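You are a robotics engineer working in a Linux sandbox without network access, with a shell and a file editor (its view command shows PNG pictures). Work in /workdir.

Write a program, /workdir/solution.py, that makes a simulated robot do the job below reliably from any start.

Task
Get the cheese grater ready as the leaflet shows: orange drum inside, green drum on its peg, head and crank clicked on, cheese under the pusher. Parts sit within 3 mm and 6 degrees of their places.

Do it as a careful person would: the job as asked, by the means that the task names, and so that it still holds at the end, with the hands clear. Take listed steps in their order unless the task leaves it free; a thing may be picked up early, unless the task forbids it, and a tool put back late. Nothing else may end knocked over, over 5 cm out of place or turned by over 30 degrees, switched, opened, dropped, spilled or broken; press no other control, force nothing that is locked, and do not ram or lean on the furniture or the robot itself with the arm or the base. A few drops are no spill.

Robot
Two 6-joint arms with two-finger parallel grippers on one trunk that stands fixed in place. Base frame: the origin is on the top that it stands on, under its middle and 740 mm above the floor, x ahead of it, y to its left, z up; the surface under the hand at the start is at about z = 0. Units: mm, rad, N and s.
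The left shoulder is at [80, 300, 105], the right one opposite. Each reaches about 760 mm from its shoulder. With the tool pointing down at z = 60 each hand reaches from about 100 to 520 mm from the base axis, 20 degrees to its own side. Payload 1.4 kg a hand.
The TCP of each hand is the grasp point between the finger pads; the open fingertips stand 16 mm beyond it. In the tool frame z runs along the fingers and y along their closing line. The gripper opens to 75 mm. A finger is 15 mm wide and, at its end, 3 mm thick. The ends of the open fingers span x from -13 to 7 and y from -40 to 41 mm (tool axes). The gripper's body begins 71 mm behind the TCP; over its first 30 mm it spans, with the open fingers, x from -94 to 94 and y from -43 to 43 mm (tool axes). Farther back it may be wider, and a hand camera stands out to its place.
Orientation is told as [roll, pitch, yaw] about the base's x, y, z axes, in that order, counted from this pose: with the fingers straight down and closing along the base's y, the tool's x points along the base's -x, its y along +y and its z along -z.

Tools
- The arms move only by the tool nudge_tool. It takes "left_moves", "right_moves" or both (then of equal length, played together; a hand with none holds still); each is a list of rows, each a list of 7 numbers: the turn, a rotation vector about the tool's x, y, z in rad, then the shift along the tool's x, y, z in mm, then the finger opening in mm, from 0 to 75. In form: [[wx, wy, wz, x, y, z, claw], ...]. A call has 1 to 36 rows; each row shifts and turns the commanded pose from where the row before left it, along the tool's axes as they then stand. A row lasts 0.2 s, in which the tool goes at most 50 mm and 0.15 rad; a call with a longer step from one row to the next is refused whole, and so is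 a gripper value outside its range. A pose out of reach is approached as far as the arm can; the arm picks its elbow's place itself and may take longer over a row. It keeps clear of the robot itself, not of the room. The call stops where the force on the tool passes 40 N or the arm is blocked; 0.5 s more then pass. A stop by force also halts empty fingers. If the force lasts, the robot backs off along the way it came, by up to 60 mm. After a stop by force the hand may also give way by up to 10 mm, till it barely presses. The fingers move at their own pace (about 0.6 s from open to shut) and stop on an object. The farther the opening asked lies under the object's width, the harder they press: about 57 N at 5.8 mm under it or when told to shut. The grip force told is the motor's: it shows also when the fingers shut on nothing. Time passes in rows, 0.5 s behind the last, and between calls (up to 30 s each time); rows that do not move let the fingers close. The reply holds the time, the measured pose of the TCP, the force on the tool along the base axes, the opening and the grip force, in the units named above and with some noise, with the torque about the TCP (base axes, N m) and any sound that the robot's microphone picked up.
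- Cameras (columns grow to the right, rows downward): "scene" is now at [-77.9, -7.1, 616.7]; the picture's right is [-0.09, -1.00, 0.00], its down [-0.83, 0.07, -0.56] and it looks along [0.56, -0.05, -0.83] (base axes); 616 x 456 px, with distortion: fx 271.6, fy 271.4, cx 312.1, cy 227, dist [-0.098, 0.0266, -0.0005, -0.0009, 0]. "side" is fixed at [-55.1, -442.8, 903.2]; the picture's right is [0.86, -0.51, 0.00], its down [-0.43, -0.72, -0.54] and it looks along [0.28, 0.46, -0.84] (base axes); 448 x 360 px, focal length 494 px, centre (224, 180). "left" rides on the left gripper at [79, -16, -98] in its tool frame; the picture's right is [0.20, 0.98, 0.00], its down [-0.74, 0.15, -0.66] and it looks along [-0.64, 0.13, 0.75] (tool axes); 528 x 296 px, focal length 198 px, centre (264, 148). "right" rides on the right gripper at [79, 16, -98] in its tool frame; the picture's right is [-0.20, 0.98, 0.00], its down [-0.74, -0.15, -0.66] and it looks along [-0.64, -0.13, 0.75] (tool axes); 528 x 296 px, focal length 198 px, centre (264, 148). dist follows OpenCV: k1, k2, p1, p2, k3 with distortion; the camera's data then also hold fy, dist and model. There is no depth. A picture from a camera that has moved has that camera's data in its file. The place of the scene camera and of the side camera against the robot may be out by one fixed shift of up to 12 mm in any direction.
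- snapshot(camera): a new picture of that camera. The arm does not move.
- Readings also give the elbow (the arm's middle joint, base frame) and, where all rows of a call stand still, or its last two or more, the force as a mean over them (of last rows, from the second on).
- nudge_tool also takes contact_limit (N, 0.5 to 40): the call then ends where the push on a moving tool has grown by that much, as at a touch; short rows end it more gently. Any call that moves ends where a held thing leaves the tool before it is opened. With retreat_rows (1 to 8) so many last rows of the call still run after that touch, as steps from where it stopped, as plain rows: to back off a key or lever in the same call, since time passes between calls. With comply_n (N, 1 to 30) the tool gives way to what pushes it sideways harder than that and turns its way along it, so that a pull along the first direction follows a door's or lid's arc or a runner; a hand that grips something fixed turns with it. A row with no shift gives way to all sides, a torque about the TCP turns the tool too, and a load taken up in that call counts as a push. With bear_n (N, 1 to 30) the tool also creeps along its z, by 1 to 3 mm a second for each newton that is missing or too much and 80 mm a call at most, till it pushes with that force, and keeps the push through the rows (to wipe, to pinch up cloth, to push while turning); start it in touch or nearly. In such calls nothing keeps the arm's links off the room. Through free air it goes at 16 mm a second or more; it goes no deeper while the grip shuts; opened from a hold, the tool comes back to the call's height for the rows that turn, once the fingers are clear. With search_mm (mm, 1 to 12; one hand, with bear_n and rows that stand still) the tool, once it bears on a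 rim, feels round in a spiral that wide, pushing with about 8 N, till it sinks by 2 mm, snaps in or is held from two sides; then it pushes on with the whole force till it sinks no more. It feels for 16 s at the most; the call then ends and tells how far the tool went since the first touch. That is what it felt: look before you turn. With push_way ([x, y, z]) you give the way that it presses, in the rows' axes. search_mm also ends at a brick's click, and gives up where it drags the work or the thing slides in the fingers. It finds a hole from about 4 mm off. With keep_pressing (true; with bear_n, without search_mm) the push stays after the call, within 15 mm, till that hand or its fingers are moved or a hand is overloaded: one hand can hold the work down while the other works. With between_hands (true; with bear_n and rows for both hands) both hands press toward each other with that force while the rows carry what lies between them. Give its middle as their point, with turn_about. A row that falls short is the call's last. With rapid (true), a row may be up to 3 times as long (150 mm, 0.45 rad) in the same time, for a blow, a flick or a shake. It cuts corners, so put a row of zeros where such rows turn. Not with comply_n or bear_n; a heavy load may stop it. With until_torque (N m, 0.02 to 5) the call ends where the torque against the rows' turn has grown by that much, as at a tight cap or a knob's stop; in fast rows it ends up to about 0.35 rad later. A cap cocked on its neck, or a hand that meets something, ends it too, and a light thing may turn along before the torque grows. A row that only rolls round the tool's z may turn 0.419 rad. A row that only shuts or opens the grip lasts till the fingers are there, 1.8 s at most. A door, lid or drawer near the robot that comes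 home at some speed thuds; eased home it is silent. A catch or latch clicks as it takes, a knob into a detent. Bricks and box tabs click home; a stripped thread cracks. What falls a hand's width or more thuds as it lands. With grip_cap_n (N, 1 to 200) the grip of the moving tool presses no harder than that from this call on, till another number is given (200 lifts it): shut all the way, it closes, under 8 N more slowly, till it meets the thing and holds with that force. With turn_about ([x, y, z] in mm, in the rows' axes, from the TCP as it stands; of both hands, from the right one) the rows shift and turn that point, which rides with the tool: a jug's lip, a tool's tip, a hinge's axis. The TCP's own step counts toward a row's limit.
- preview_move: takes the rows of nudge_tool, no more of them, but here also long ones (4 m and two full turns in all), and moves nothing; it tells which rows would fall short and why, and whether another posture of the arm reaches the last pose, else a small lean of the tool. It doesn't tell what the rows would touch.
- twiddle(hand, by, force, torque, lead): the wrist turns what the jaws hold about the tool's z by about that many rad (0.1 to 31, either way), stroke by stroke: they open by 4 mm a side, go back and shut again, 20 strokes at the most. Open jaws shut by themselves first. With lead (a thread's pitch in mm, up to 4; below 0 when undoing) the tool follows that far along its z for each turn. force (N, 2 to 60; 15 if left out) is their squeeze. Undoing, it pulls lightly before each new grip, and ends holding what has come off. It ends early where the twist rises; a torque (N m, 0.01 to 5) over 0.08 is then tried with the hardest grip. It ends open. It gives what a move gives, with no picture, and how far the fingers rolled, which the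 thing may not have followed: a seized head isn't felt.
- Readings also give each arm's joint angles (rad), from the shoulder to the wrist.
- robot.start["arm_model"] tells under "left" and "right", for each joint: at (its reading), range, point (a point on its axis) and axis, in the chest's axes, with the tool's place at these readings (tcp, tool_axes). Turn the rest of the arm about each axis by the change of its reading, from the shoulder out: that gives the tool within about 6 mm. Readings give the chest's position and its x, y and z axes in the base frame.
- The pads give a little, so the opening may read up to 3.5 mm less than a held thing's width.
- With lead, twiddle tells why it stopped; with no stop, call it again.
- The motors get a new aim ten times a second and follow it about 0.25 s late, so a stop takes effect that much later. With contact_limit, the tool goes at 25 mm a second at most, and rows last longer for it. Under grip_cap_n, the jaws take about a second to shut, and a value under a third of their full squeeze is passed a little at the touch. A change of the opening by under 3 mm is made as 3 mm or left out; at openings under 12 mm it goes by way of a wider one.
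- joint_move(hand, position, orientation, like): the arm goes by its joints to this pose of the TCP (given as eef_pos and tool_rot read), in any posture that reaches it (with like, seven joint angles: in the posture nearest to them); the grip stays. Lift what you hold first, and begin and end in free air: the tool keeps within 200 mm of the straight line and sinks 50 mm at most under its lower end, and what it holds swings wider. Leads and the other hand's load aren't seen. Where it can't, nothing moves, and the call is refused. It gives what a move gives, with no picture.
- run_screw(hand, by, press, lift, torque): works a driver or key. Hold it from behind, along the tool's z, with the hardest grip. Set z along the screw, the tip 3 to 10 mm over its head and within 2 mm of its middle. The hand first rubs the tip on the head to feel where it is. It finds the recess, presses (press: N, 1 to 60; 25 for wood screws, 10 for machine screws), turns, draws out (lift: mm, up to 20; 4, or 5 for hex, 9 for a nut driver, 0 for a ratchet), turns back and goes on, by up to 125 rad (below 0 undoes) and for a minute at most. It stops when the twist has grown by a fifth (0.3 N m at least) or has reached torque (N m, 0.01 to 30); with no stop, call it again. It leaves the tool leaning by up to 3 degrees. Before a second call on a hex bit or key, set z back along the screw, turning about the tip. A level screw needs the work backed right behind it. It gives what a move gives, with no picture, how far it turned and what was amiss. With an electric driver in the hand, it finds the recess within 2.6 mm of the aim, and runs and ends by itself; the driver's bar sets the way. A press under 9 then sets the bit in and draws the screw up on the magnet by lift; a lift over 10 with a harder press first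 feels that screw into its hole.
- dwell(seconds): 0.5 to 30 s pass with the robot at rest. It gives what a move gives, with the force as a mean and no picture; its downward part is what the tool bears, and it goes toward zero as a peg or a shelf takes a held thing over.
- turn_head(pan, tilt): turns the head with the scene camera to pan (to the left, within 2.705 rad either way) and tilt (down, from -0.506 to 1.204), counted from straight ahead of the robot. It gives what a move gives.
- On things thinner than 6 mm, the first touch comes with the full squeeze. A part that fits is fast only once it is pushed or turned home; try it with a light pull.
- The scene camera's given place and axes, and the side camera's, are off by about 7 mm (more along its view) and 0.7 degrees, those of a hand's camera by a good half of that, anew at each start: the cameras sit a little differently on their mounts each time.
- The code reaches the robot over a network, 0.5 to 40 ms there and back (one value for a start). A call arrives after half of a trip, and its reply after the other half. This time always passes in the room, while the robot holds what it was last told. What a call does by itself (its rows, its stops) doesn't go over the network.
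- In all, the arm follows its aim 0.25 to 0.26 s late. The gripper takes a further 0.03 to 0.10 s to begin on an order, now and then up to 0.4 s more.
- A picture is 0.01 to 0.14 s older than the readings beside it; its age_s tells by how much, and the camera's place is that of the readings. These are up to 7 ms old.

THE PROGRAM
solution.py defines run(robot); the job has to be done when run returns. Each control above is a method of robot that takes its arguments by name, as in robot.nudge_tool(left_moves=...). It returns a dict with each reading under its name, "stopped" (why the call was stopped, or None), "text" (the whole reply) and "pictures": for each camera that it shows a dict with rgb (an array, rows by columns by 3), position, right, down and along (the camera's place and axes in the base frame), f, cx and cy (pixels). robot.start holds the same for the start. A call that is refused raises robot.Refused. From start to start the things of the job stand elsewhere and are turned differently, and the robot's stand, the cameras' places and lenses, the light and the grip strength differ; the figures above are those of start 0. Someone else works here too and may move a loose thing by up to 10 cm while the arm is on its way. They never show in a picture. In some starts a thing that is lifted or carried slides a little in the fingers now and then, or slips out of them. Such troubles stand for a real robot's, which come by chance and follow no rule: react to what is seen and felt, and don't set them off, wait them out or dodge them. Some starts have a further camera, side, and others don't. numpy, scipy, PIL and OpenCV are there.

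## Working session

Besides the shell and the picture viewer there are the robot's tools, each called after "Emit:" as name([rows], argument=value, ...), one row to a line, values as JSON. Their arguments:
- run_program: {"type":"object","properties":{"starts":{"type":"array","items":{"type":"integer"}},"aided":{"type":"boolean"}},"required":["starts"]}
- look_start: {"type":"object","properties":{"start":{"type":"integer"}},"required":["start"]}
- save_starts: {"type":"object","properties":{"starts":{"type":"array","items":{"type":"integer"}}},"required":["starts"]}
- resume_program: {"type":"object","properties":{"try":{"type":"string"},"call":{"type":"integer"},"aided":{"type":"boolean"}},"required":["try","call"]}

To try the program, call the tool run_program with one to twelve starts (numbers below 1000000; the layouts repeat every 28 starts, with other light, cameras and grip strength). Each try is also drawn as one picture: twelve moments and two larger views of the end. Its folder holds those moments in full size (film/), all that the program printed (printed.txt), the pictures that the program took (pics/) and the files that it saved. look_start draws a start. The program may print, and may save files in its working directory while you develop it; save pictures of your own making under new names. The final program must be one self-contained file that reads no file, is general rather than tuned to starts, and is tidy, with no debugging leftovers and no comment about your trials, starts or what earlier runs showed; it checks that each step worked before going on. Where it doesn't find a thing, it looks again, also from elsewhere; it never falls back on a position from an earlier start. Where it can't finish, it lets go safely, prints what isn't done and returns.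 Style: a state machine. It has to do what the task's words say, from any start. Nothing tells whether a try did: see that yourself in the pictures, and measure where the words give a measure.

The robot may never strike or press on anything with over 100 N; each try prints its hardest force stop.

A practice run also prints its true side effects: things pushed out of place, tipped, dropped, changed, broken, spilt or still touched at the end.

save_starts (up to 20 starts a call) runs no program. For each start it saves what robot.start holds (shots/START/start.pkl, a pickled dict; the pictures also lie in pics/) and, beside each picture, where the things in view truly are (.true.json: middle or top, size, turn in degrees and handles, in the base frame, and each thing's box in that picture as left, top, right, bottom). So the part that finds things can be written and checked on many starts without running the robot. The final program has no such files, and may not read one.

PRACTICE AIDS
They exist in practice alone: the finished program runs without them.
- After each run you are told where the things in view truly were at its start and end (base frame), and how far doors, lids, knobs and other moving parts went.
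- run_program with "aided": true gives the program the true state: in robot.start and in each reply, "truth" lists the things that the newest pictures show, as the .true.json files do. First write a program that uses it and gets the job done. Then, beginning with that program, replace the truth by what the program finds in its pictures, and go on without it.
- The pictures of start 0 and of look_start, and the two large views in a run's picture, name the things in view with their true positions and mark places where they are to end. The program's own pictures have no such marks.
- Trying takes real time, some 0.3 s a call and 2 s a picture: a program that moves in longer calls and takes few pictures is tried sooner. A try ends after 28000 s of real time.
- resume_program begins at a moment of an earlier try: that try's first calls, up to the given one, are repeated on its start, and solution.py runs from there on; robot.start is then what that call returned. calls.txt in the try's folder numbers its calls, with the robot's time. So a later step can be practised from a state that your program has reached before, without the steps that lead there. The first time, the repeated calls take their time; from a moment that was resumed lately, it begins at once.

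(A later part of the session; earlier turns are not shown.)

Emit:
run_program(starts=[130,138,139,140,141,142,143,144,145,146,147,148], aided=true)

```text
start 130: the program ran to its end; ended at 947 s after 556 calls; force stops 0; side effects: none; picture: runs/038_start130/film.png
truly, at the start (base frame, mm): grater stand middle [277.0, -169.0, 66.0], turned -90.0 degrees; catch cup middle [352.0, 21.0, 41.0], turned 148.0 degrees; coarse drum middle [295.0, 202.0, 73.0], turned -37.0 degrees; fine drum middle [449.0, -280.0, 73.0], turned 85.0 degrees; cheddar cube middle [326.0, -322.0, 30.0], turned 147.0 degrees; food pusher middle [446.0, 140.0, 44.0], turned 60.0 degrees; grater head middle [203.0, 61.0, 83.0], turned 57.0 degrees; grater crank middle [251.0, -359.0, 35.0], turned 50.0 degrees; short beech board middle [335.0, -125.0, 6.0], turned -90.0 degrees; cheese grater leaflet middle [598.0, -95.0, 133.0], turned -91.0 degrees
truly, at the end (base frame, mm): grater stand middle [343.0, -46.0, 66.0], turned -103.0 degrees; catch cup middle [319.0, 9.0, 59.0], turned 136.0 degrees; coarse drum middle [301.0, -73.0, 155.0], turned -12.0 degrees; fine drum middle [386.0, -92.0, 91.0], turned 115.0 degrees; cheddar cube middle [299.0, -80.0, 200.0], turned -103.0 degrees; food pusher middle [301.0, -79.0, 250.0], turned 77.0 degrees; grater head middle [302.0, -71.0, 168.0], turned -103.0 degrees; grater crank middle [287.0, -140.0, 123.0], turned 15.0 degrees; short beech board middle [335.0, -125.0, 6.0], turned -90.0 degrees
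fit: stopped in row 7 (right hand): the held thing left the tool; the commanded pose is now the measured one
The grater is ready.
calls 557 clock 947 cpu 229

start 138: the program ran to its end; ended at 978 s after 546 calls; force stops 0; side effects: none; picture: runs/038_start138/film.png
truly, at the start (base frame, mm): grater stand middle [283.0, -119.0, 66.0], turned -8.0 degrees; catch cup middle [404.0, 67.0, 41.0], turned -92.0 degrees; coarse drum middle [206.0, 212.0, 73.0], turned 86.0 degrees; fine drum middle [366.0, -280.0, 73.0], turned -10.0 degrees; cheddar cube middle [250.0, -417.0, 30.0], turned 134.0 degrees; food pusher middle [535.0, 232.0, 21.0], turned -56.0 degrees; grater head middle [352.0, 384.0, 43.0], turned 37.0 degrees; grater crank middle [198.0, -256.0, 35.0], turned -173.0 degrees; short beech board middle [326.0, -120.0, 6.0], turned -92.0 degrees; cheese grater leaflet middle [615.0, -120.0, 133.0], turned -91.0 degrees
truly, at the end (base frame, mm): grater stand middle [323.0, 7.0, 66.0], turned -104.0 degrees; catch cup middle [299.0, 62.0, 59.0], turned -120.0 degrees; coarse drum middle [280.0, -18.0, 155.0], turned 166.0 degrees; fine drum middle [366.0, -40.0, 91.0], turned 35.0 degrees; cheddar cube middle [278.0, -23.0, 200.0], turned -15.0 degrees; food pusher middle [277.0, -24.0, 250.0], turned -104.0 degrees; grater head middle [281.0, -17.0, 168.0], turned -104.0 degrees; grater crank middle [264.0, -85.0, 124.0], turned -23.0 degrees; short beech board middle [326.0, -120.0, 6.0], turned -92.0 degrees
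take: the crank is not where it was
The grater is ready.
calls 547 clock 978 cpu 230

start 139: the program ran to its end; ended at 912 s after 496 calls; force stops 0; side effects: none; picture: runs/038_start139/film.png
truly, at the start (base frame, mm): grater stand middle [333.0, -180.0, 66.0], turned 20.0 degrees; catch cup middle [422.0, 31.0, 41.0], turned 82.0 degrees; coarse drum middle [314.0, 43.0, 73.0], turned 73.0 degrees; fine drum middle [421.0, -387.0, 73.0], turned 25.0 degrees; cheddar cube middle [234.0, -404.0, 30.0], turned 88.0 degrees; food pusher middle [304.0, 223.0, 21.0], turned 24.0 degrees; grater head middle [206.0, 34.0, 83.0], turned -165.0 degrees; grater crank middle [222.0, -326.0, 35.0], turned 0.0 degrees; short beech board middle [335.0, -176.0, 6.0], turned -91.0 degrees; cheese grater leaflet middle [607.0, -60.0, 133.0], turned -93.0 degrees
truly, at the end (base frame, mm): grater stand middle [328.0, 2.0, 66.0], turned -103.0 degrees; catch cup middle [305.0, 57.0, 59.0], turned 93.0 degrees; coarse drum middle [286.0, -25.0, 156.0], turned -10.0 degrees; fine drum middle [373.0, -43.0, 91.0], turned 85.0 degrees; food pusher middle [284.0, -31.0, 250.0], turned -103.0 degrees; grater head middle [287.0, -23.0, 168.0], turned -103.0 degrees; grater crank middle [270.0, -91.0, 123.0], turned 149.0 degrees; short beech board middle [335.0, -176.0, 6.0], turned -91.0 degrees
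The grater is ready.
calls 497 clock 912 cpu 219

start 140: the program ran to its end; ended at 783 s after 431 calls; force stops 0; side effects: none; picture: runs/038_start140/film.png
truly, at the start (base frame, mm): grater stand middle [312.0, -101.0, 66.0], turned -89.0 degrees; catch cup middle [372.0, 94.0, 41.0], turned -171.0 degrees; coarse drum middle [111.0, 163.0, 28.0], turned -92.0 degrees; fine drum middle [411.0, -242.0, 73.0], turned -91.0 degrees; cheddar cube middle [153.0, -139.0, 18.0], turned -12.0 degrees; food pusher middle [365.0, 246.0, 44.0], turned 110.0 degrees; grater head middle [270.0, 95.0, 83.0], turned -89.0 degrees; grater crank middle [204.0, -303.0, 35.0], turned -27.0 degrees; short beech board middle [332.0, -101.0, 6.0], turned -89.0 degrees; cheese grater leaflet middle [613.0, -153.0, 133.0], turned -88.0 degrees
truly, at the end (base frame, mm): grater stand middle [314.0, -79.0, 66.0], turned -95.0 degrees; catch cup middle [284.0, -28.0, 59.0], turned 171.0 degrees; coarse drum middle [276.0, -110.0, 155.0], turned 175.0 degrees; fine drum middle [364.0, -117.0, 91.0], turned -61.0 degrees; cheddar cube middle [275.0, -116.0, 200.0], turned 180.0 degrees; food pusher middle [274.0, -117.0, 250.0], turned 85.0 degrees; grater head middle [276.0, -109.0, 168.0], turned -95.0 degrees; grater crank middle [269.0, -179.0, 123.0], turned 157.0 degrees; short beech board middle [332.0, -101.0, 6.0], turned -89.0 degrees
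survey: not found: leaflet
The grater is ready.
calls 432 clock 783 cpu 176

start 141: the program ran to its end; ended at 877 s after 506 calls; force stops 0; side effects: none; picture: runs/038_start141/film.png
truly, at the start (base frame, mm): grater stand middle [220.0, 24.0, 64.0], turned 105.0 degrees; catch cup middle [401.0, 155.0, 41.0], turned 55.0 degrees; coarse drum middle [196.0, 387.0, 73.0], turned -73.0 degrees; fine drum middle [417.0, 39.0, 73.0], turned 0.0 degrees; cheddar cube middle [175.0, -226.0, 24.0], turned -67.0 degrees; food pusher middle [390.0, 395.0, 44.0], turned -21.0 degrees; grater head middle [224.0, 231.0, 83.0], turned -49.0 degrees; grater crank middle [453.0, -266.0, 35.0], turned 79.0 degrees; short beech board middle [326.0, 48.0, 6.0], turned -88.0 degrees; cheese grater leaflet middle [615.0, 40.0, 133.0], turned -89.0 degrees; green napkin middle [423.0, -660.0, 17.0], its own corners [[508.0, -719.0, 3.0], [439.0, -671.0, 1.0], [324.0, -587.0, 1.0], [425.0, -709.0, 40.0]], 19% lying open
truly, at the end (base frame, mm): grater stand middle [313.0, -24.0, 66.0], turned -102.0 degrees; catch cup middle [289.0, 30.0, 59.0], turned 20.0 degrees; coarse drum middle [272.0, -50.0, 155.0], turned 167.0 degrees; fine drum middle [357.0, -70.0, 91.0], turned -26.0 degrees; cheddar cube middle [270.0, -51.0, 200.0], turned 178.0 degrees; food pusher middle [269.0, -55.0, 250.0], turned -103.0 degrees; grater head middle [272.0, -49.0, 168.0], turned -103.0 degrees; grater crank middle [255.0, -117.0, 124.0], turned 162.0 degrees; short beech board middle [326.0, 48.0, 6.0], turned -88.0 degrees; red napkin middle [179.0, -669.0, 19.0], its own corners [[229.0, -734.0, 1.0], [243.0, -616.0, 2.0], [156.0, -545.0, 1.0], [120.0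, -793.0, 1.0]], 32% lying open
The grater is ready.
calls 507 clock 877 cpu 206

start 142: the program ran to its end; ended at 919 s after 516 calls; force stops 0; side effects: none; picture: runs/038_start142/film.png
truly, at the start (base frame, mm): grater stand middle [264.0, -143.0, 66.0], turned 115.0 degrees; catch cup middle [398.0, 42.0, 41.0], turned -93.0 degrees; coarse drum middle [209.0, 187.0, 73.0], turned 77.0 degrees; fine drum middle [404.0, -335.0, 73.0], turned 35.0 degrees; cheddar cube middle [335.0, -485.0, 30.0], turned 85.0 degrees; food pusher middle [135.0, 46.0, 21.0], turned -83.0 degrees; grater head middle [294.0, 78.0, 83.0], turned -58.0 degrees; grater crank middle [239.0, -331.0, 35.0], turned 90.0 degrees; short beech board middle [319.0, -145.0, 6.0], turned -93.0 degrees; cheese grater leaflet middle [596.0, -154.0, 133.0], turned -90.0 degrees
truly, at the end (base frame, mm): grater stand middle [313.0, 1.0, 66.0], turned -103.0 degrees; catch cup middle [289.0, 55.0, 59.0], turned -123.0 degrees; coarse drum middle [271.0, -24.0, 155.0], turned -12.0 degrees; fine drum middle [357.0, -45.0, 91.0], turned 81.0 degrees; cheddar cube middle [271.0, -30.0, 200.0], turned 167.0 degrees; food pusher middle [270.0, -31.0, 250.0], turned -103.0 degrees; grater head middle [271.0, -23.0, 168.0], turned -102.0 degrees; grater crank middle [257.0, -92.0, 124.0], turned -15.0 degrees; short beech board middle [319.0, -145.0, 6.0], turned -93.0 degrees
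The grater is ready.
calls 517 clock 919 cpu 215

start 143: the program ran to its end; ended at 909 s after 504 calls; force stops 0; side effects: none; picture: runs/038_start143/film.png
truly, at the start (base frame, mm): grater stand middle [213.0, -110.0, 64.0], turned 13.0 degrees; catch cup middle [390.0, 63.0, 41.0], turned -91.0 degrees; coarse drum middle [221.0, 231.0, 73.0], turned 161.0 degrees; fine drum middle [353.0, -297.0, 73.0], turned 94.0 degrees; cheddar cube middle [217.0, -353.0, 30.0], turned -90.0 degrees; food pusher middle [428.0, 158.0, 44.0], turned 177.0 degrees; grater head middle [234.0, 84.0, 83.0], turned -14.0 degrees; grater crank middle [239.0, -458.0, 35.0], turned 0.0 degrees; short beech board middle [316.0, -125.0, 6.0], turned -91.0 degrees; cheese grater leaflet middle [593.0, -135.0, 133.0], turned -93.0 degrees
truly, at the end (base frame, mm): grater stand middle [304.0, 19.0, 66.0], turned -104.0 degrees; catch cup middle [282.0, 74.0, 59.0], turned -124.0 degrees; coarse drum middle [262.0, -7.0, 155.0], turned -13.0 degrees; fine drum middle [346.0, -28.0, 91.0], turned 124.0 degrees; cheddar cube middle [262.0, -12.0, 200.0], turned 163.0 degrees; food pusher middle [262.0, -13.0, 250.0], turned -104.0 degrees; grater head middle [262.0, -5.0, 168.0], turned -104.0 degrees; grater crank middle [245.0, -74.0, 124.0], turned 156.0 degrees; short beech board middle [316.0, -125.0, 6.0], turned -91.0 degrees
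survey: not found: green drum
The grater is ready.
calls 505 clock 909 cpu 224

start 144: the program ran to its end; ended at 931 s after 496 calls; force stops 0; side effects: none; picture: runs/038_start144/film.png
truly, at the start (base frame, mm): grater stand middle [181.0, -105.0, 63.0], turned 106.0 degrees; catch cup middle [399.0, 62.0, 41.0], turned 98.0 degrees; coarse drum middle [256.0, 217.0, 73.0], turned -72.0 degrees; fine drum middle [352.0, -311.0, 73.0], turned 144.0 degrees; cheddar cube middle [354.0, -470.0, 30.0], turned 16.0 degrees; food pusher middle [435.0, 225.0, 44.0], turned 169.0 degrees; grater head middle [218.0, 73.0, 83.0], turned -90.0 degrees; grater crank middle [272.0, -464.0, 35.0], turned -81.0 degrees; short beech board middle [329.0, -123.0, 6.0], turned -88.0 degrees; cheese grater leaflet middle [604.0, -139.0, 133.0], turned -92.0 degrees
truly, at the end (base frame, mm): grater stand middle [312.0, 30.0, 66.0], turned -102.0 degrees; catch cup middle [289.0, 84.0, 59.0], turned 110.0 degrees; coarse drum middle [270.0, 3.0, 155.0], turned 168.0 degrees; fine drum middle [356.0, -17.0, 91.0], turned -170.0 degrees; cheddar cube middle [268.0, -2.0, 200.0], turned 168.0 degrees; food pusher middle [268.0, -3.0, 250.0], turned 78.0 degrees; grater head middle [271.0, 4.0, 168.0], turned -102.0 degrees; grater crank middle [257.0, -64.0, 123.0], turned 14.0 degrees; short beech board middle [329.0, -123.0, 6.0], turned -88.0 degrees
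take: the crank is not where it was
The grater is ready.
calls 497 clock 931 cpu 218

start 145: the program ran to its end; ended at 869 s after 493 calls; force stops 0; side effects: none; picture: runs/038_start145/film.png
truly, at the start (base frame, mm): grater stand middle [206.0, -83.0, 64.0], turned 0.0 degrees; catch cup middle [383.0, 127.0, 41.0], turned -89.0 degrees; coarse drum middle [199.0, 221.0, 73.0], turned -74.0 degrees; fine drum middle [351.0, -219.0, 73.0], turned 89.0 degrees; cheddar cube middle [254.0, -398.0, 30.0], turned 25.0 degrees; food pusher middle [343.0, 272.0, 44.0], turned 32.0 degrees; grater head middle [277.0, 80.0, 83.0], turned -86.0 degrees; grater crank middle [192.0, -257.0, 35.0], turned -9.0 degrees; short beech board middle [317.0, -64.0, 6.0], turned -89.0 degrees; cheese grater leaflet middle [602.0, -88.0, 133.0], turned -87.0 degrees
truly, at the end (base frame, mm): grater stand middle [296.0, -27.0, 66.0], turned -103.0 degrees; catch cup middle [273.0, 28.0, 59.0], turned -97.0 degrees; coarse drum middle [254.0, -53.0, 155.0], turned 169.0 degrees; fine drum middle [341.0, -73.0, 91.0], turned 119.0 degrees; cheddar cube middle [254.0, -55.0, 200.0], turned 174.0 degrees; food pusher middle [252.0, -57.0, 250.0], turned -102.0 degrees; grater head middle [254.0, -52.0, 168.0], turned -102.0 degrees; grater crank middle [240.0, -120.0, 124.0], turned -115.0 degrees; short beech board middle [317.0, -64.0, 6.0], turned -89.0 degrees
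The grater is ready.
calls 494 clock 869 cpu 209

start 146: the program ran to its end; ended at 937 s after 512 calls; force stops 0; side effects: none; picture: runs/038_start146/film.png
truly, at the start (base frame, mm): grater stand middle [206.0, -90.0, 64.0], turned 96.0 degrees; catch cup middle [410.0, -7.0, 41.0], turned -157.0 degrees; coarse drum middle [107.0, 161.0, 27.0], turned -104.0 degrees; fine drum middle [360.0, -187.0, 73.0], turned -90.0 degrees; cheddar cube middle [340.0, -359.0, 30.0], turned -12.0 degrees; food pusher middle [438.0, 323.0, 44.0], turned 123.0 degrees; grater head middle [288.0, 119.0, 83.0], turned 150.0 degrees; grater crank middle [269.0, -330.0, 35.0], turned -61.0 degrees; cheese grater leaflet middle [606.0, -120.0, 133.0], turned -88.0 degrees; short beech board middle [335.0, -25.0, 6.0], turned -90.0 degrees
truly, at the end (base frame, mm): grater stand middle [319.0, 31.0, 66.0], turned -102.0 degrees; catch cup middle [295.0, 86.0, 59.0], turned -152.0 degrees; coarse drum middle [278.0, 4.0, 155.0], turned 169.0 degrees; fine drum middle [363.0, -16.0, 91.0], turned -75.0 degrees; cheddar cube middle [275.0, -2.0, 200.0], turned -13.0 degrees; food pusher middle [278.0, -1.0, 250.0], turned 77.0 degrees; grater head middle [278.0, 5.0, 168.0], turned -103.0 degrees; grater crank middle [264.0, -64.0, 124.0], turned -11.0 degrees; short beech board middle [335.0, -25.0, 6.0], turned -90.0 degrees
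set_aside: stopped in row 20 (right hand): the held thing left the tool; the commanded pose is now the measured one
The grater is ready.
calls 513 clock 937 cpu 223

start 147: the program ran to its end; ended at 1294 s after 674 calls; force stops 0; side effects: none; picture: runs/038_start147/film.png
truly, at the start (base frame, mm): grater stand middle [152.0, -135.0, 63.0], turned 3.0 degrees; catch cup middle [372.0, -53.0, 41.0], turned -13.0 degrees; coarse drum middle [158.0, 209.0, 73.0], turned 91.0 degrees; fine drum middle [355.0, -192.0, 73.0], turned 54.0 degrees; cheddar cube middle [250.0, -264.0, 30.0], turned 33.0 degrees; food pusher middle [246.0, 46.0, 44.0], turned 3.0 degrees; grater head middle [152.0, 113.0, 83.0], turned 73.0 degrees; grater crank middle [160.0, -384.0, 35.0], turned 19.0 degrees; short beech board middle [279.0, -89.0, 6.0], turned -88.0 degrees; cheese grater leaflet middle [567.0, -84.0, 133.0], turned -89.0 degrees
truly, at the end (base frame, mm): grater stand middle [281.0, -26.0, 66.0], turned -103.0 degrees; catch cup middle [258.0, 28.0, 59.0], turned -13.0 degrees; coarse drum middle [239.0, -52.0, 155.0], turned -28.0 degrees; fine drum middle [325.0, -72.0, 91.0], turned 84.0 degrees; cheddar cube middle [239.0, -58.0, 200.0], turned 166.0 degrees; food pusher middle [239.0, -59.0, 250.0], turned 76.0 degrees; grater head middle [240.0, -51.0, 168.0], turned -104.0 degrees; grater crank middle [223.0, -119.0, 124.0], turned -54.0 degrees; short beech board middle [279.0, -89.0, 6.0], turned -88.0 degrees
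survey: not found: cup, pusher
survey: not found: pusher
survey: not found: pusher
set_aside: a pose is out of the right arm's reach
The grater is ready.
calls 675 clock 1294 cpu 329

start 148: the program ran to its end; ended at 896 s after 493 calls; force stops 0; side effects: none; picture: runs/038_start148/film.png
truly, at the start (base frame, mm): grater stand middle [223.0, -158.0, 66.0], turned 91.0 degrees; catch cup middle [353.0, 28.0, 41.0], turned -92.0 degrees; coarse drum middle [270.0, 176.0, 73.0], turned 160.0 degrees; fine drum middle [334.0, -338.0, 73.0], turned -102.0 degrees; cheddar cube middle [289.0, -538.0, 25.0], turned -140.0 degrees; food pusher middle [244.0, 67.0, 44.0], turned -79.0 degrees; grater head middle [537.0, 148.0, 43.0], turned 116.0 degrees; grater crank middle [228.0, -343.0, 35.0], turned -65.0 degrees; cheese grater leaflet middle [547.0, -178.0, 133.0], turned -91.0 degrees; short beech board middle [277.0, -159.0, 6.0], turned -92.0 degrees
truly, at the end (base frame, mm): grater stand middle [285.0, -25.0, 66.0], turned -103.0 degrees; catch cup middle [263.0, 30.0, 59.0], turned -95.0 degrees; coarse drum middle [244.0, -49.0, 155.0], turned -13.0 degrees; fine drum middle [329.0, -72.0, 91.0], turned -58.0 degrees; cheddar cube middle [244.0, -54.0, 200.0], turned -14.0 degrees; food pusher middle [243.0, -57.0, 250.0], turned -102.0 degrees; grater head middle [244.0, -49.0, 168.0], turned -103.0 degrees; grater crank middle [229.0, -116.0, 123.0], turned 50.0 degrees; short beech board middle [277.0, -159.0, 6.0], turned -92.0 degrees; cheese grater leaflet middle [547.0, -178.0, 133.0], turned -91.0 degrees
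The grater is ready.
calls 494 clock 896 cpu 199
```

```bash
cd /workdir; for s in 140 143; do sed -n 2,14p runs/038_start$s/trace.txt; done; sed -n 2,48p runs/038_start147/trace.txt | cut -c1-170; grep -nE '^[A-Z!]' runs/038_start147/trace.txt | cut -c1-170 | sed -n 12,50p; cat dev/ends.sh; bash dev/ends.sh 038 | tail -40
```

```text
SURVEY [1] t=2 cpu=0
  found stand  err(-1.0 0.8 0.7) dyaw -0.3 tilt 0.1/0
  found green drum  err(-1.4 1.4 0.5) dyaw 0.0 tilt 0.6/0
  found board  err(-1.3 1.0 0.0) dyaw -0.1 tilt 0.0/0
  found orange drum  err(-2.2 0.6 0.8) dyaw 0.0 tilt 91.3/91
  found head  err(-2.1 1.6 0.3) dyaw 0.0 tilt 0.4/0
  found cheese  err(-1.5 0.4 1.1) dyaw -0.0 tilt 0.5/90
  found leaflet  unknown
  found cup  err(-1.8 1.2 1.7) dyaw 0.0 tilt 0.0/0
  found crank  err(-0.7 1.1 0.8) dyaw 0.0 tilt 0.4/0
  found pusher  err(-2.3 1.0 1.4) dyaw -0.1 tilt 0.3/0
  walls [726. 484.]
!! survey: not found: leaflet
SURVEY [1] t=2 cpu=0
  found stand  err(8.1 6.2 0.3) dyaw 0.5 tilt 1.4/1
  found green drum  unknown
  found board  err(8.3 5.9 0.0) dyaw -0.2 tilt 0.0/0
  found orange drum  err(7.6 6.2 1.5) dyaw 0.0 tilt 0.2/0
  found head  err(7.7 6.9 0.1) dyaw 0.3 tilt 0.2/0
  found cheese  err(9.5 5.9 -0.9) dyaw 0.9 tilt 0.7/0
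  found leaflet  err(-7.7 8.4 3.3) dyaw 0.8 tilt 0.0/0
  found cup  err(9.0 7.6 0.9) dyaw 0.0 tilt 0.0/0
  found crank  err(10.2 5.1 -1.2) dyaw -0.0 tilt 1.7/0
  found pusher  err(7.5 7.6 1.5) dyaw 0.2 tilt 1.5/0
  walls [738. 490.]
!! survey: not found: green drum
SURVEY [1] t=2 cpu=0
  found stand  err(-3.3 0.4 1.5) dyaw -0.2 tilt 1.9/2
  found green drum  err(-3.5 -0.3 0.1) dyaw 0.0 tilt 0.4/0
  found board  err(-4.5 -0.6 0.0) dyaw 0.2 tilt 0.0/0
  found orange drum  err(-4.0 0.3 1.5) dyaw 0.0 tilt 0.4/0
  found head  err(-3.7 0.5 0.4) dyaw 0.4 tilt 0.4/0
  found cheese  err(-3.2 -0.4 0.8) dyaw 0.5 tilt 1.2/0
  found leaflet  err(-21.3 -0.8 3.3) dyaw 0.1 tilt 0.0/0
  found cup  unknown
  found crank  err(-4.1 -1.3 1.7) dyaw -0.5 tilt 0.1/0
  found pusher  unknown
  walls [636. 526.]
!! survey: not found: cup, pusher
RECOVER [33] t=78 cpu=87
SURVEY [34] t=109 cpu=87
  [64] stand 0.86/1381 err(-3.5 0.2 1.4) dyaw -0.1 tilt 1.9/2
  [64] crank 0.81/367 err(-3.9 -1.3 1.7) dyaw -0.5 tilt 0.1/0
  [64] green drum 0.81/732 err(-3.7 -0.1 0.4) dyaw 0.0 tilt 0.4/0
  [64] head 0.86/921 err(-4.1 0.2 0.4) dyaw 0.5 tilt 0.4/0
  [64] orange drum 0.71/519 err(-4.4 0.1 1.5) dyaw 0.0 tilt 0.3/0
  [64] cheese 0.87/171 err(-3.3 -0.3 1.0) dyaw 0.6 tilt 0.9/0
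!! survey: not found: pusher
RECOVER [64] t=184 cpu=118
SURVEY [65] t=210 cpu=118
  [97] stand 0.85/1353 err(-3.5 -0.0 1.6) dyaw -0.2 tilt 1.9/2
  [97] crank 0.79/427 err(-3.8 -1.3 1.7) dyaw -0.4 tilt 0.2/0
  [97] green drum 0.81/863 err(-3.8 -0.2 0.5) dyaw 0.0 tilt 0.4/0
  [97] cup 0.74/780 err(-3.9 -0.2 0.1) dyaw 0.0 tilt 0.5/0
  [97] head 0.83/956 err(-4.2 -0.1 0.5) dyaw 0.6 tilt 0.4/0
  [97] orange drum 0.70/344 err(-4.4 -0.2 1.7) dyaw 0.0 tilt 0.3/0
  [97] cheese 0.82/154 err(-3.3 -0.4 1.1) dyaw 0.6 tilt 0.9/0
!! survey: not found: pusher
RECOVER [97] t=284 cpu=142
SURVEY [98] t=305 cpu=143
  [128] stand 0.85/1653 err(-3.3 -0.1 1.5) dyaw -0.1 tilt 2.0/2
  [128] crank 0.82/256 err(-3.7 -1.3 1.7) dyaw -0.4 tilt 0.2/0
  [128] green drum 0.82/718 err(-3.7 -0.2 0.5) dyaw 0.0 tilt 0.4/0
  [128] cup 0.70/913 err(-3.8 -0.3 0.1) dyaw 0.0 tilt 0.3/0
  [128] head 0.85/1111 err(-4.1 -0.3 0.4) dyaw 0.6 tilt 0.4/0
  [128] orange drum 0.72/556 err(-4.3 -0.3 1.5) dyaw 0.0 tilt 0.3/0
  [128] cheese 0.85/86 err(-3.1 -0.4 1.1) dyaw 0.7 tilt 0.9/0
CHOOSE [128] t=376 cpu=157
TAKE [128] t=376 cpu=159 cup right seated=False cost 0.1 w4 at(42.1 -1.6 50.7) z(0.1 0.3 -1.0)->(0.2 -0.2 -1.0) (368.1 -53.2 12.1)->(200.0 -555.0 0.0)
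  [130] cup 0.71/227 err(-3.5 -0.3 0.3) dyaw 0.0 tilt 0.4/0
  [132] cup 0.67/225 err(-3.4 -0.2 0.4) dyaw 0.0 tilt 0.5/0
  [134] cup 0.78/269 err(-3.2 -0.2 0.6) dyaw 0.0 tilt 0.5/0
  [136] cup 0.76/279 err(-3.1 -0.2 0.7) dyaw 0.0 tilt 0.5/0
43:CHOOSE [128] t=376 cpu=157
44:TAKE [128] t=376 cpu=159 cup right seated=False cost 0.1 w4 at(42.1 -1.6 50.7) z(0.1 0.3 -1.0)->(0.2 -0.2 -1.0) (368.1 -53.2 12.1)->(200.0 -555.0 0.0)
51:SET_ASIDE [139] t=401 cpu=162
54:RELEASE [144] t=417 cpu=165
58:CHOOSE [150] t=422 cpu=166
59:TAKE [150] t=422 cpu=168 pusher right seated=False cost 0.6 w46 at(-0.7 0.0 61.9) z(0.2 0.1 -1.0)->(0.2 -0.1 -1.0) (242.7 47.1 13.2)->(440.0 -510.0 -0.3)
66:SET_ASIDE [161] t=442 cpu=171
69:RELEASE [166] t=456 cpu=175
73:CHOOSE [172] t=462 cpu=175
74:TAKE [172] t=462 cpu=178 stand right seated=False cost 1.7 w51 at(40.1 -35.3 78.0) z(0.0 0.0 -1.0)->(0.0 0.0 -1.0) (151.1 -135.2 10.5)->(278.0 -26.0 12.0)
80:SET_ASIDE [181] t=479 cpu=180
82:!! set_aside: a pose is out of the right arm's reach
83:RECOVER [183] t=482 cpu=181
86:SURVEY [189] t=493 cpu=181
95:CHOOSE [220] t=569 cpu=192
96:TAKE [220] t=569 cpu=195 stand right seated=False cost 1.6 w51 at(40.1 -35.3 78.0) z(0.0 0.0 -1.0)->(0.0 0.0 -1.0) (157.4 -120.0 11.3)->(278.0 -26.0 12.0)
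102:SET_ASIDE [229] t=589 cpu=197
106:RELEASE [236] t=604 cpu=198
110:CHOOSE [242] t=611 cpu=199
111:TAKE [242] t=611 cpu=201 cup right seated=True cost 0.0 w4 at(42.1 -1.6 50.7) z(0.2 -0.2 -1.0)->(0.1 0.3 -1.0) (198.0 -556.5 2.0)->(253.9 29.0 30.7)
117:FIT [251] t=628 cpu=203
133:RELEASE [275] t=667 cpu=221
137:CHOOSE [281] t=673 cpu=222
138:TAKE [281] t=673 cpu=224 green drum right seated=True cost 0.1 w54 at(-2.1 0.0 60.6) z(0.3 0.1 -0.9)->(0.2 0.2 -0.9) (351.3 -191.8 13.4)->(321.6 -71.9 30.9)
144:FIT [291] t=691 cpu=226
175:RELEASE [330] t=756 cpu=236
179:CHOOSE [336] t=762 cpu=237
180:TAKE [336] t=762 cpu=239 head left seated=False cost 6.0 w51 at(7.2 1.0 121.7) z(0.5 -0.1 -0.9)->(0.2 -0.4 -0.9) (148.6 112.4 13.2)->(455.0 240.0 0.0)
186:SET_ASIDE [346] t=782 cpu=242
189:RELEASE [351] t=793 cpu=244
193:CHOOSE [357] t=799 cpu=245
194:TAKE [357] t=799 cpu=246 head left seated=True cost 1.3 w45 at(5.7 0.0 121.3) z(0.7 0.4 -0.6)->(-0.2 -0.7 -0.6) (453.8 241.1 0.0)->(236.2 -49.6 98.2)
201:FIT [369] t=815 cpu=248
241:!!   [416] ROBOT None ['heard: snap']
245:RELEASE [419] t=906 cpu=261
249:CHOOSE [425] t=911 cpu=261
250:TAKE [425] t=911 cpu=271 orange drum right seated=False cost 10.6 w54 at(3.9 0.0 59.6) z(-0.5 0.4 -0.8)->(0.4 0.7 -0.6) (153.7 209.1 14.0)->(230.2 247.4 41.4)
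257:SET_ASIDE [438] t=942 cpu=274
260:RELEASE [443] t=954 cpu=275
#!/bin/bash
# ends.sh RUN : true end offsets, line-ups and pushes per start
for d in /workdir/runs/$(printf %03d $((10#$1)))_start*; do echo -n "${d##*start}: "; grep END $d/trace.txt | sed -E 's/  END (...)[a-z ]* aside.*ang ([0-9.]+) TRUE(\([^)]*\)).*/\1\3\2/' | cut -c1-30 | tr '\n' ' '; echo " lineups $(grep -c 'line up' $d/trace.txt)"; done
130: cup(-0.4 -0.0 0.0)0.3 gre(-0.8 0.2 0.5)0.2 hea(0.8 -0.9 0.1)0.2 ora(-0.7 -0.5 -1.7)0.2 cra(0.8 -0.6 -2.1)1.3 che(-1.5 -2.6 0.0)0.1 pus(0.6 -1.0 -0.2)0.8  lineups 7
138: cup(-1.3 -0.4 0.0)0.2 gre(-0.0 0.0 0.5)0.1 hea(0.2 -0.6 0.1)0.2 ora(-0.6 0.5 -1.7)0.2 cra(-0.0 0.1 -1.1)1.6 che(-1.4 0.4 0.0)0.1 pus(-2.3 -0.0 -0.2)3.7  lineups 7
139: cup(0.6 -0.0 0.0)0.1 gre(1.2 1.2 0.5)0.1 hea(0.8 -0.9 0.1)1.0 ora(-0.7 -0.5 -0.7)0.2 cra(-1.2 0.4 -2.1)1.6 che(-1.5 -1.6 0.0)0.2 pus(-1.4 -1.0 -0.2)3.0  lineups 7
140: cup(1.1 -0.2 0.0)0.3 gre(0.2 1.7 0.5)0.1 hea(0.0 -0.3 0.1)0.4 ora(0.1 0.5 -1.7)0.4 cra(-0.9 -0.1 -2.1)0.6 che(-0.4 -0.4 0.0)0.1 pus(-1.4 -0.8 -0.2)3.8  lineups 7
141: cup(0.6 -0.6 0.0)0.4 gre(-0.6 -0.5 0.5)0.0 hea(0.4 -0.2 0.1)0.7 ora(0.3 0.5 -1.7)0.4 cra(-1.2 0.4 -1.1)2.3 che(-0.5 4.4 0.0)0.1 pus(-1.4 1.0 -0.2)1.9  lineups 8
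142: cup(-0.4 -1.0 0.0)0.2 gre(0.2 0.2 0.5)0.1 hea(-0.2 0.1 0.1)0.9 ora(0.3 0.5 -1.7)0.4 cra(0.6 -0.3 -1.1)0.1 che(1.4 -0.5 0.0)0.7 pus(0.5 -1.0 -0.2)0.4  lineups 7
143: cup(0.7 -0.4 0.0)0.2 gre(-1.0 0.0 0.5)0.2 hea(0.2 -0.6 0.1)0.3 ora(0.4 -0.5 -1.7)0.3 cra(-0.0 -0.9 -1.1)1.0 che(1.6 -0.6 0.0)0.2 pus(1.7 -1.0 -0.2)0.5  lineups 7
144: cup(1.6 -0.6 0.0)0.1 gre(-0.6 -1.5 0.5)0.1 hea(0.4 -1.2 0.1)0.6 ora(-0.7 0.5 -1.7)0.4 cra(0.6 0.7 -2.1)0.2 che(-1.6 0.5 0.0)0.1 pus(-1.5 0.0 -0.2)1.7  lineups 7
145: cup(0.6 -0.0 0.0)0.5 gre(1.2 0.2 0.5)0.2 hea(-0.2 -0.9 0.1)1.0 ora(0.3 0.5 -1.7)0.2 cra(0.6 0.7 -1.1)0.5 che(1.4 3.5 0.0)0.2 pus(-0.5 2.0 -0.2)1.6  lineups 8
146: cup(0.6 0.4 0.0)0.5 gre(-0.6 -1.5 0.5)0.1 hea(0.4 -1.2 0.1)0.3 ora(0.3 0.5 -1.7)0.4 cra(1.8 -0.6 -1.1)2.6 che(-1.5 -0.6 0.0)0.1 pus(1.6 1.0 -0.2)0.5  lineups 7
147: cup(0.6 -1.0 0.0)0.6 gre(0.2 0.2 0.5)0.1 hea(0.8 -0.9 0.1)0.9 ora(-0.6 0.5 -1.7)0.5 cra(-0.0 0.1 -1.1)0.7 che(0.6 -0.6 0.0)1.7 pus(0.7 -1.0 -0.2)2.2  lineups 7
148: cup(1.6 -0.0 0.0)0.6 gre(0.2 -0.8 0.5)0.1 hea(0.8 0.1 0.1)0.6 ora(0.3 1.5 -1.7)0.4 cra(0.8 1.4 -2.1)0.1 che(1.5 1.4 0.0)0.1 pus(0.6 -1.0 -0.2)1.5  lineups 7
```

```bash
cd /workdir; cat p/40_pictures.py; cat dev/vlib.py | head -60
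```

```text
# ---------------------------------------------------------------- pictures

# For each colour: the mean and the spread of its red-green and green-blue shares.
HUES = np.array([(.43, .045, .15, .04), (-.13, .24, .08, .09), (.28, .18, .07, .05), (.17, .24, .05, .06),
                 (.03, .04, .035, .035), (.07, .08, .06, .05), (.085, .09, .04, .035), (.08, .09, .04, .035),
                 (.03, .04, .035, .035), (.02, .01, .05, .04)], np.float32)
GLARING_YELLOW, GLARING_WHITE = np.array((.06, .19, .045, .035), np.float32), 222


def chroma(rgb):
    return (rgb[..., :2] - rgb[..., 1:]) / (rgb[..., :1] + rgb[..., 1:2] + rgb[..., 2:] + 15)


def likeness(shares, hue):
    gap = (shares - hue[..., :2]) / hue[..., 2:]
    return np.exp(-0.5 * (gap[..., 0] ** 2 + gap[..., 1] ** 2))


def balancing_gains(rgb):
    """Gains for a camera's three channels that give the wood in its picture the usual hue."""
    rgb = np.float32(rgb).reshape(-1, 3)
    wood = rgb[(likeness(chroma(rgb), HUES[WOOD]) > 0.35) & (rgb.sum(1) > 150)]
    if len(wood) < len(rgb) / 20:
        return np.ones(3, np.float32)
    return np.float32((0.427, 0.334, 0.239) / np.median(wood / wood.sum(1, keepdims=True), axis=0))


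def camera_pose(data):
    T = shift(data["position"])
    T[:3, :3] = Rotation.from_matrix(np.column_stack([data["right"], data["down"], data["along"]])).as_matrix()
    return T


class Picture:
    """An undistorted, colour-balanced picture, with the camera's pose as read and the arms' postures at the time."""

    def __init__(self, camera, data, gains, postures):
        self.camera, self.postures, self.f = camera, postures, data["f"]
        self.centre = np.array([data["cx"], data["cy"]]) - 0.5
        self.lens = np.array([[self.f, 0, self.centre[0]], [0, self.f, self.centre[1]], [0, 0, 1]])
        self.rgb = np.float32(data["rgb"]) * gains
        if "dist" in data:
            bent = self.lens + np.diag([0, data["fy"] - self.f, 0])
            self.rgb = cv2.undistort(self.rgb, bent, np.array(data["dist"], float), None, self.lens)
        self.size = np.array(self.rgb.shape[1::-1])
        self.given, self.robot_depth, self.marked_from = camera_pose(data), None, SAME

    def pixels(self, points):
        return points[..., :2] / np.maximum(points[..., 2:], 1) * self.f + self.centre

    def paint(self, canvas, mesh, T, value, faces=True):
        """Fills the silhouette of a mesh whose pose in the camera's frame is T."""
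        corners = apply(T, mesh.vertices)[mesh.faces[mesh.facing(inv(T)[:3, 3]) & faces]]
        for triangle in np.int32(self.pixels(corners[corners[..., 2].max(1) > 10]).round()):
            cv2.fillConvexPoly(canvas, triangle, value)

    def mark_robot(self, balls, radii, tool):
        """Notes for each pixel the depth from which the robot blocks the view; all is given in the camera's frame."""
        depth = np.full(self.rgb.shape[:2], 1e4, np.float32)
        across = unit(cross(balls, Y))
        rims = circle(1, 0, 12)[:, :2] @ np.stack([across, cross(across, unit(balls))], 1) * radii[:, None, None]
        rims = np.int32(self.pixels(balls[:, None] + rims))
        for k in np.argsort(-balls[:, 2]):
            if balls[k, 2] > radii[k] / 2:
                cv2.fillConvexPoly(depth, rims[k], balls[k, 2])
        if self.camera in HANDS:
            self.paint(depth, gripper_mesh(self.postures[self.camera].width), tool, 140)
        self.robot_depth = cv2.erode(depth, np.ones((7, 7)))

    def shows(self, pixels, depth):
        u, v = np.clip(pixels.round(), 0, self.size - 1).astype(int).T
        return (depth > 10) & (pixels > 2).all(1) & (pixels < self.size - 3).all(1) & (depth < self.robot_depth[v, u])

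    def colours_at(self, pixels):
        return cv2.remap(self.rgb, np.float32(pixels), None, cv2.INTER_LINEAR, borderMode=cv2.BORDER_REPLICATE)

    def colour_map(self, colour):
        """How much each pixel speaks for a colour. White and the board are told by their brightness too, and the
        leaflet by there being no wood to see where it stands."""
        shares, light = chroma(self.rgb), self.rgb.sum(-1)
        alike, wood = likeness(shares, HUES[colour]), likeness(shares, HUES[WOOD]) > 0.55
        if colour == YELLOW:
            alike = np.maximum(alike, likeness(shares, GLARING_YELLOW) * (light > 480))
        elif colour == WHITE:
            alike = np.maximum(alike, self.rgb.min(-1) > GLARING_WHITE)
        light /= np.percentile(np.r_[light[wood], 300], 90)
        special = {WHITE: np.clip(2 * alike ** 2 * np.clip(light / 0.3 - 1, 0, 1) - 0.2, 0, 1), WOOD: wood,
                   BEECH: wood * np.clip((light - 0.75) / 0.4, -1, 1), PAPER: np.where(wood, -2, alike)}
        return np.float32(special.get(colour, np.clip(2 * alike - 0.2, 0, 1)))

    def find_edges(self, pixels, normals, colours, outline, reach):
        """How far along each outward normal the likeliest edge of that colour lies, and how clear it is (0 to 1)."""
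        steps = np.arange(-reach - 3, reach + 4)
        line = pixels[:, None] + normals[:, None] * steps[:, None]
        profile = sum(self.colours_at(line + aside * normals[:, None, ::-1] * (1, -1)) for aside in (-1, 0, 1)) / 3
        shares, light = chroma(profile), np.log(profile.sum(-1) + 30)
        contrast = np.hypot(light[:, 4:-2] - light[:, 2:-4], 4 * norm(shares[:, 4:-2] - shares[:, 2:-4]))
        slope = norm(profile[:, 2:] - profile[:, :-2])
        alike = likeness(shares, HUES[colours, None])
        merit = contrast / (contrast + 0.25) * (slope[:, 2:-2] >= slope[:, 1:-3]) * (slope[:, 2:-2] > slope[:, 3:-1])
        merit *= (0.1 + np.sqrt(alike[:, 1:-5])) * np.where(outline[:, None], 1.2 - 0.7 * alike[:, 5:-1], 1)
        i, k = np.arange(len(pixels)), (merit * np.exp(-(steps[3:-3] / reach) ** 2)).argmax(1)
        a, b, c = slope[i, k + 1], slope[i, k + 2], slope[i, k + 3]
        offset = steps[k + 3] + np.clip((a - c) / (2 * (a - 2 * b + c) - 1e-6), -0.5, 0.5)
        return offset, np.clip(2 * merit[i, k] - 0.1, 0, 1) * (contrast[i, k] > 0.08)


from plib import *
TN={'grater stand':'stand','catch cup':'cup','coarse drum':'orange drum','fine drum':'green drum','cheddar cube':'cheese','food pusher':'pusher','grater head':'head','grater crank':'crank','short beech board':'board','cheese grater leaflet':'leaflet'}
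S17=[0,1,2,4,7,8,9,12,14,16,20,24,19]
def survey(s):
    pics,tr,st=pickle.load(open(f'/workdir/runs/{"016" if s==19 else "017"}_start{s}/log.pkl','rb'))
    G={c:balancing_gains(d['rgb']) for c,d in pickle.load(open(f'/workdir/shots/{s}/start.pkl','rb'))['pictures'].items()}
    return [Picture(c,{**d,'rgb':cv2.imdecode(d['rgb'],1)},G[c],{h:Posture(*p,own_weight_torques(h,p[0])) for h,p in po.items()}) for c,d,po in pics],{TN[k]:v for k,v in tr.items() if k in TN}
def tpose(n,t):
    R=turn('z',t['yaw']*DEG)
    if n=='leaflet': return shift(*t['centre'][:2],0)@R
    return shift(t['centre'])@R@shift(-SHAPES[n].mesh.centre)
def overlay(w,p,names=None,scale=1,box=None,gain=1.2,text=''):
    x0,y0,x1,y1=box or (0,0,*p.size)
    im=cv2.warpAffine(np.clip(p.rgb*gain,0,255).astype(np.uint8),np.array([[scale,0,(.5-x0)*scale-.5],[0,scale,(.5-y0)*scale-.5]],float),(int((x1-x0)*scale),int((y1-y0)*scale)),flags=cv2.INTER_CUBIC)
    C=inv(w.camera(p)[0])
    for n,e in w.visible_edges(p,names or [*w.local,*HANDS]).items():
        for a,b in ((p.pixels(apply(C@w.frame(n,p.postures)[0],e[0]))+.5-[x0,y0])*scale).astype(int):
            if 0<=a<im.shape[1] and 0<=b<im.shape[0]: im[b:b+1+(scale>1.5),a:a+1+(scale>1.5)]=(0,255,255)
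    return lab(im,text or p.camera)
def cmp(w,n,t):
    T=w.pose(n); c=apply(T,SHAPES[n].mesh.centre); per={'board':180,'pusher':180,'cheese':90}.get(n,360)
    dy=0 if SHAPES[n].round else (heading(T)/DEG-t['yaw']+per/2)%per-per/2
    tilt=angle_between(T[:3,2],Z)/DEG if n!='cheese' else math.acos(min(1,abs(T[2,:3]).max()))/DEG
    return np.r_[c-t['centre'],dy,tilt-t['tilt']]
def crops(w,P,point,radius,n=4,size=300,names=None,text=''):
    L=[]
    for p in P:
        w.mark_robot(p); c=apply(inv(w.camera(p)[0]),np.array(point)+np.r_[[[0,0,0]],circle(radius*.5,0,6)]); u=p.pixels(c)
        if p.shows(u,c[:,2]).mean()>.8: L.append((c[0,2],len(L),u[0],p))
    out=[]
    for d,_,u,p in sorted(L)[:n]:
        r=radius*p.f/d; out.append(overlay(w,p,names,size/2/r,(*(u-r),*(u+r)),text=text))
    return out
def parked(w): w.follow({h:Posture(PARKED*MIRROR[h],np.zeros(6),75.,own_weight_torques(h,PARKED*MIRROR[h])) for h in HANDS}); return w
def gtxt(g): return f'w{g.width:.0f} at{apply(g.pose,(0,0,6)).round().astype(int).tolist()} z{g.pose[:3,2].round(2).tolist()}'
```

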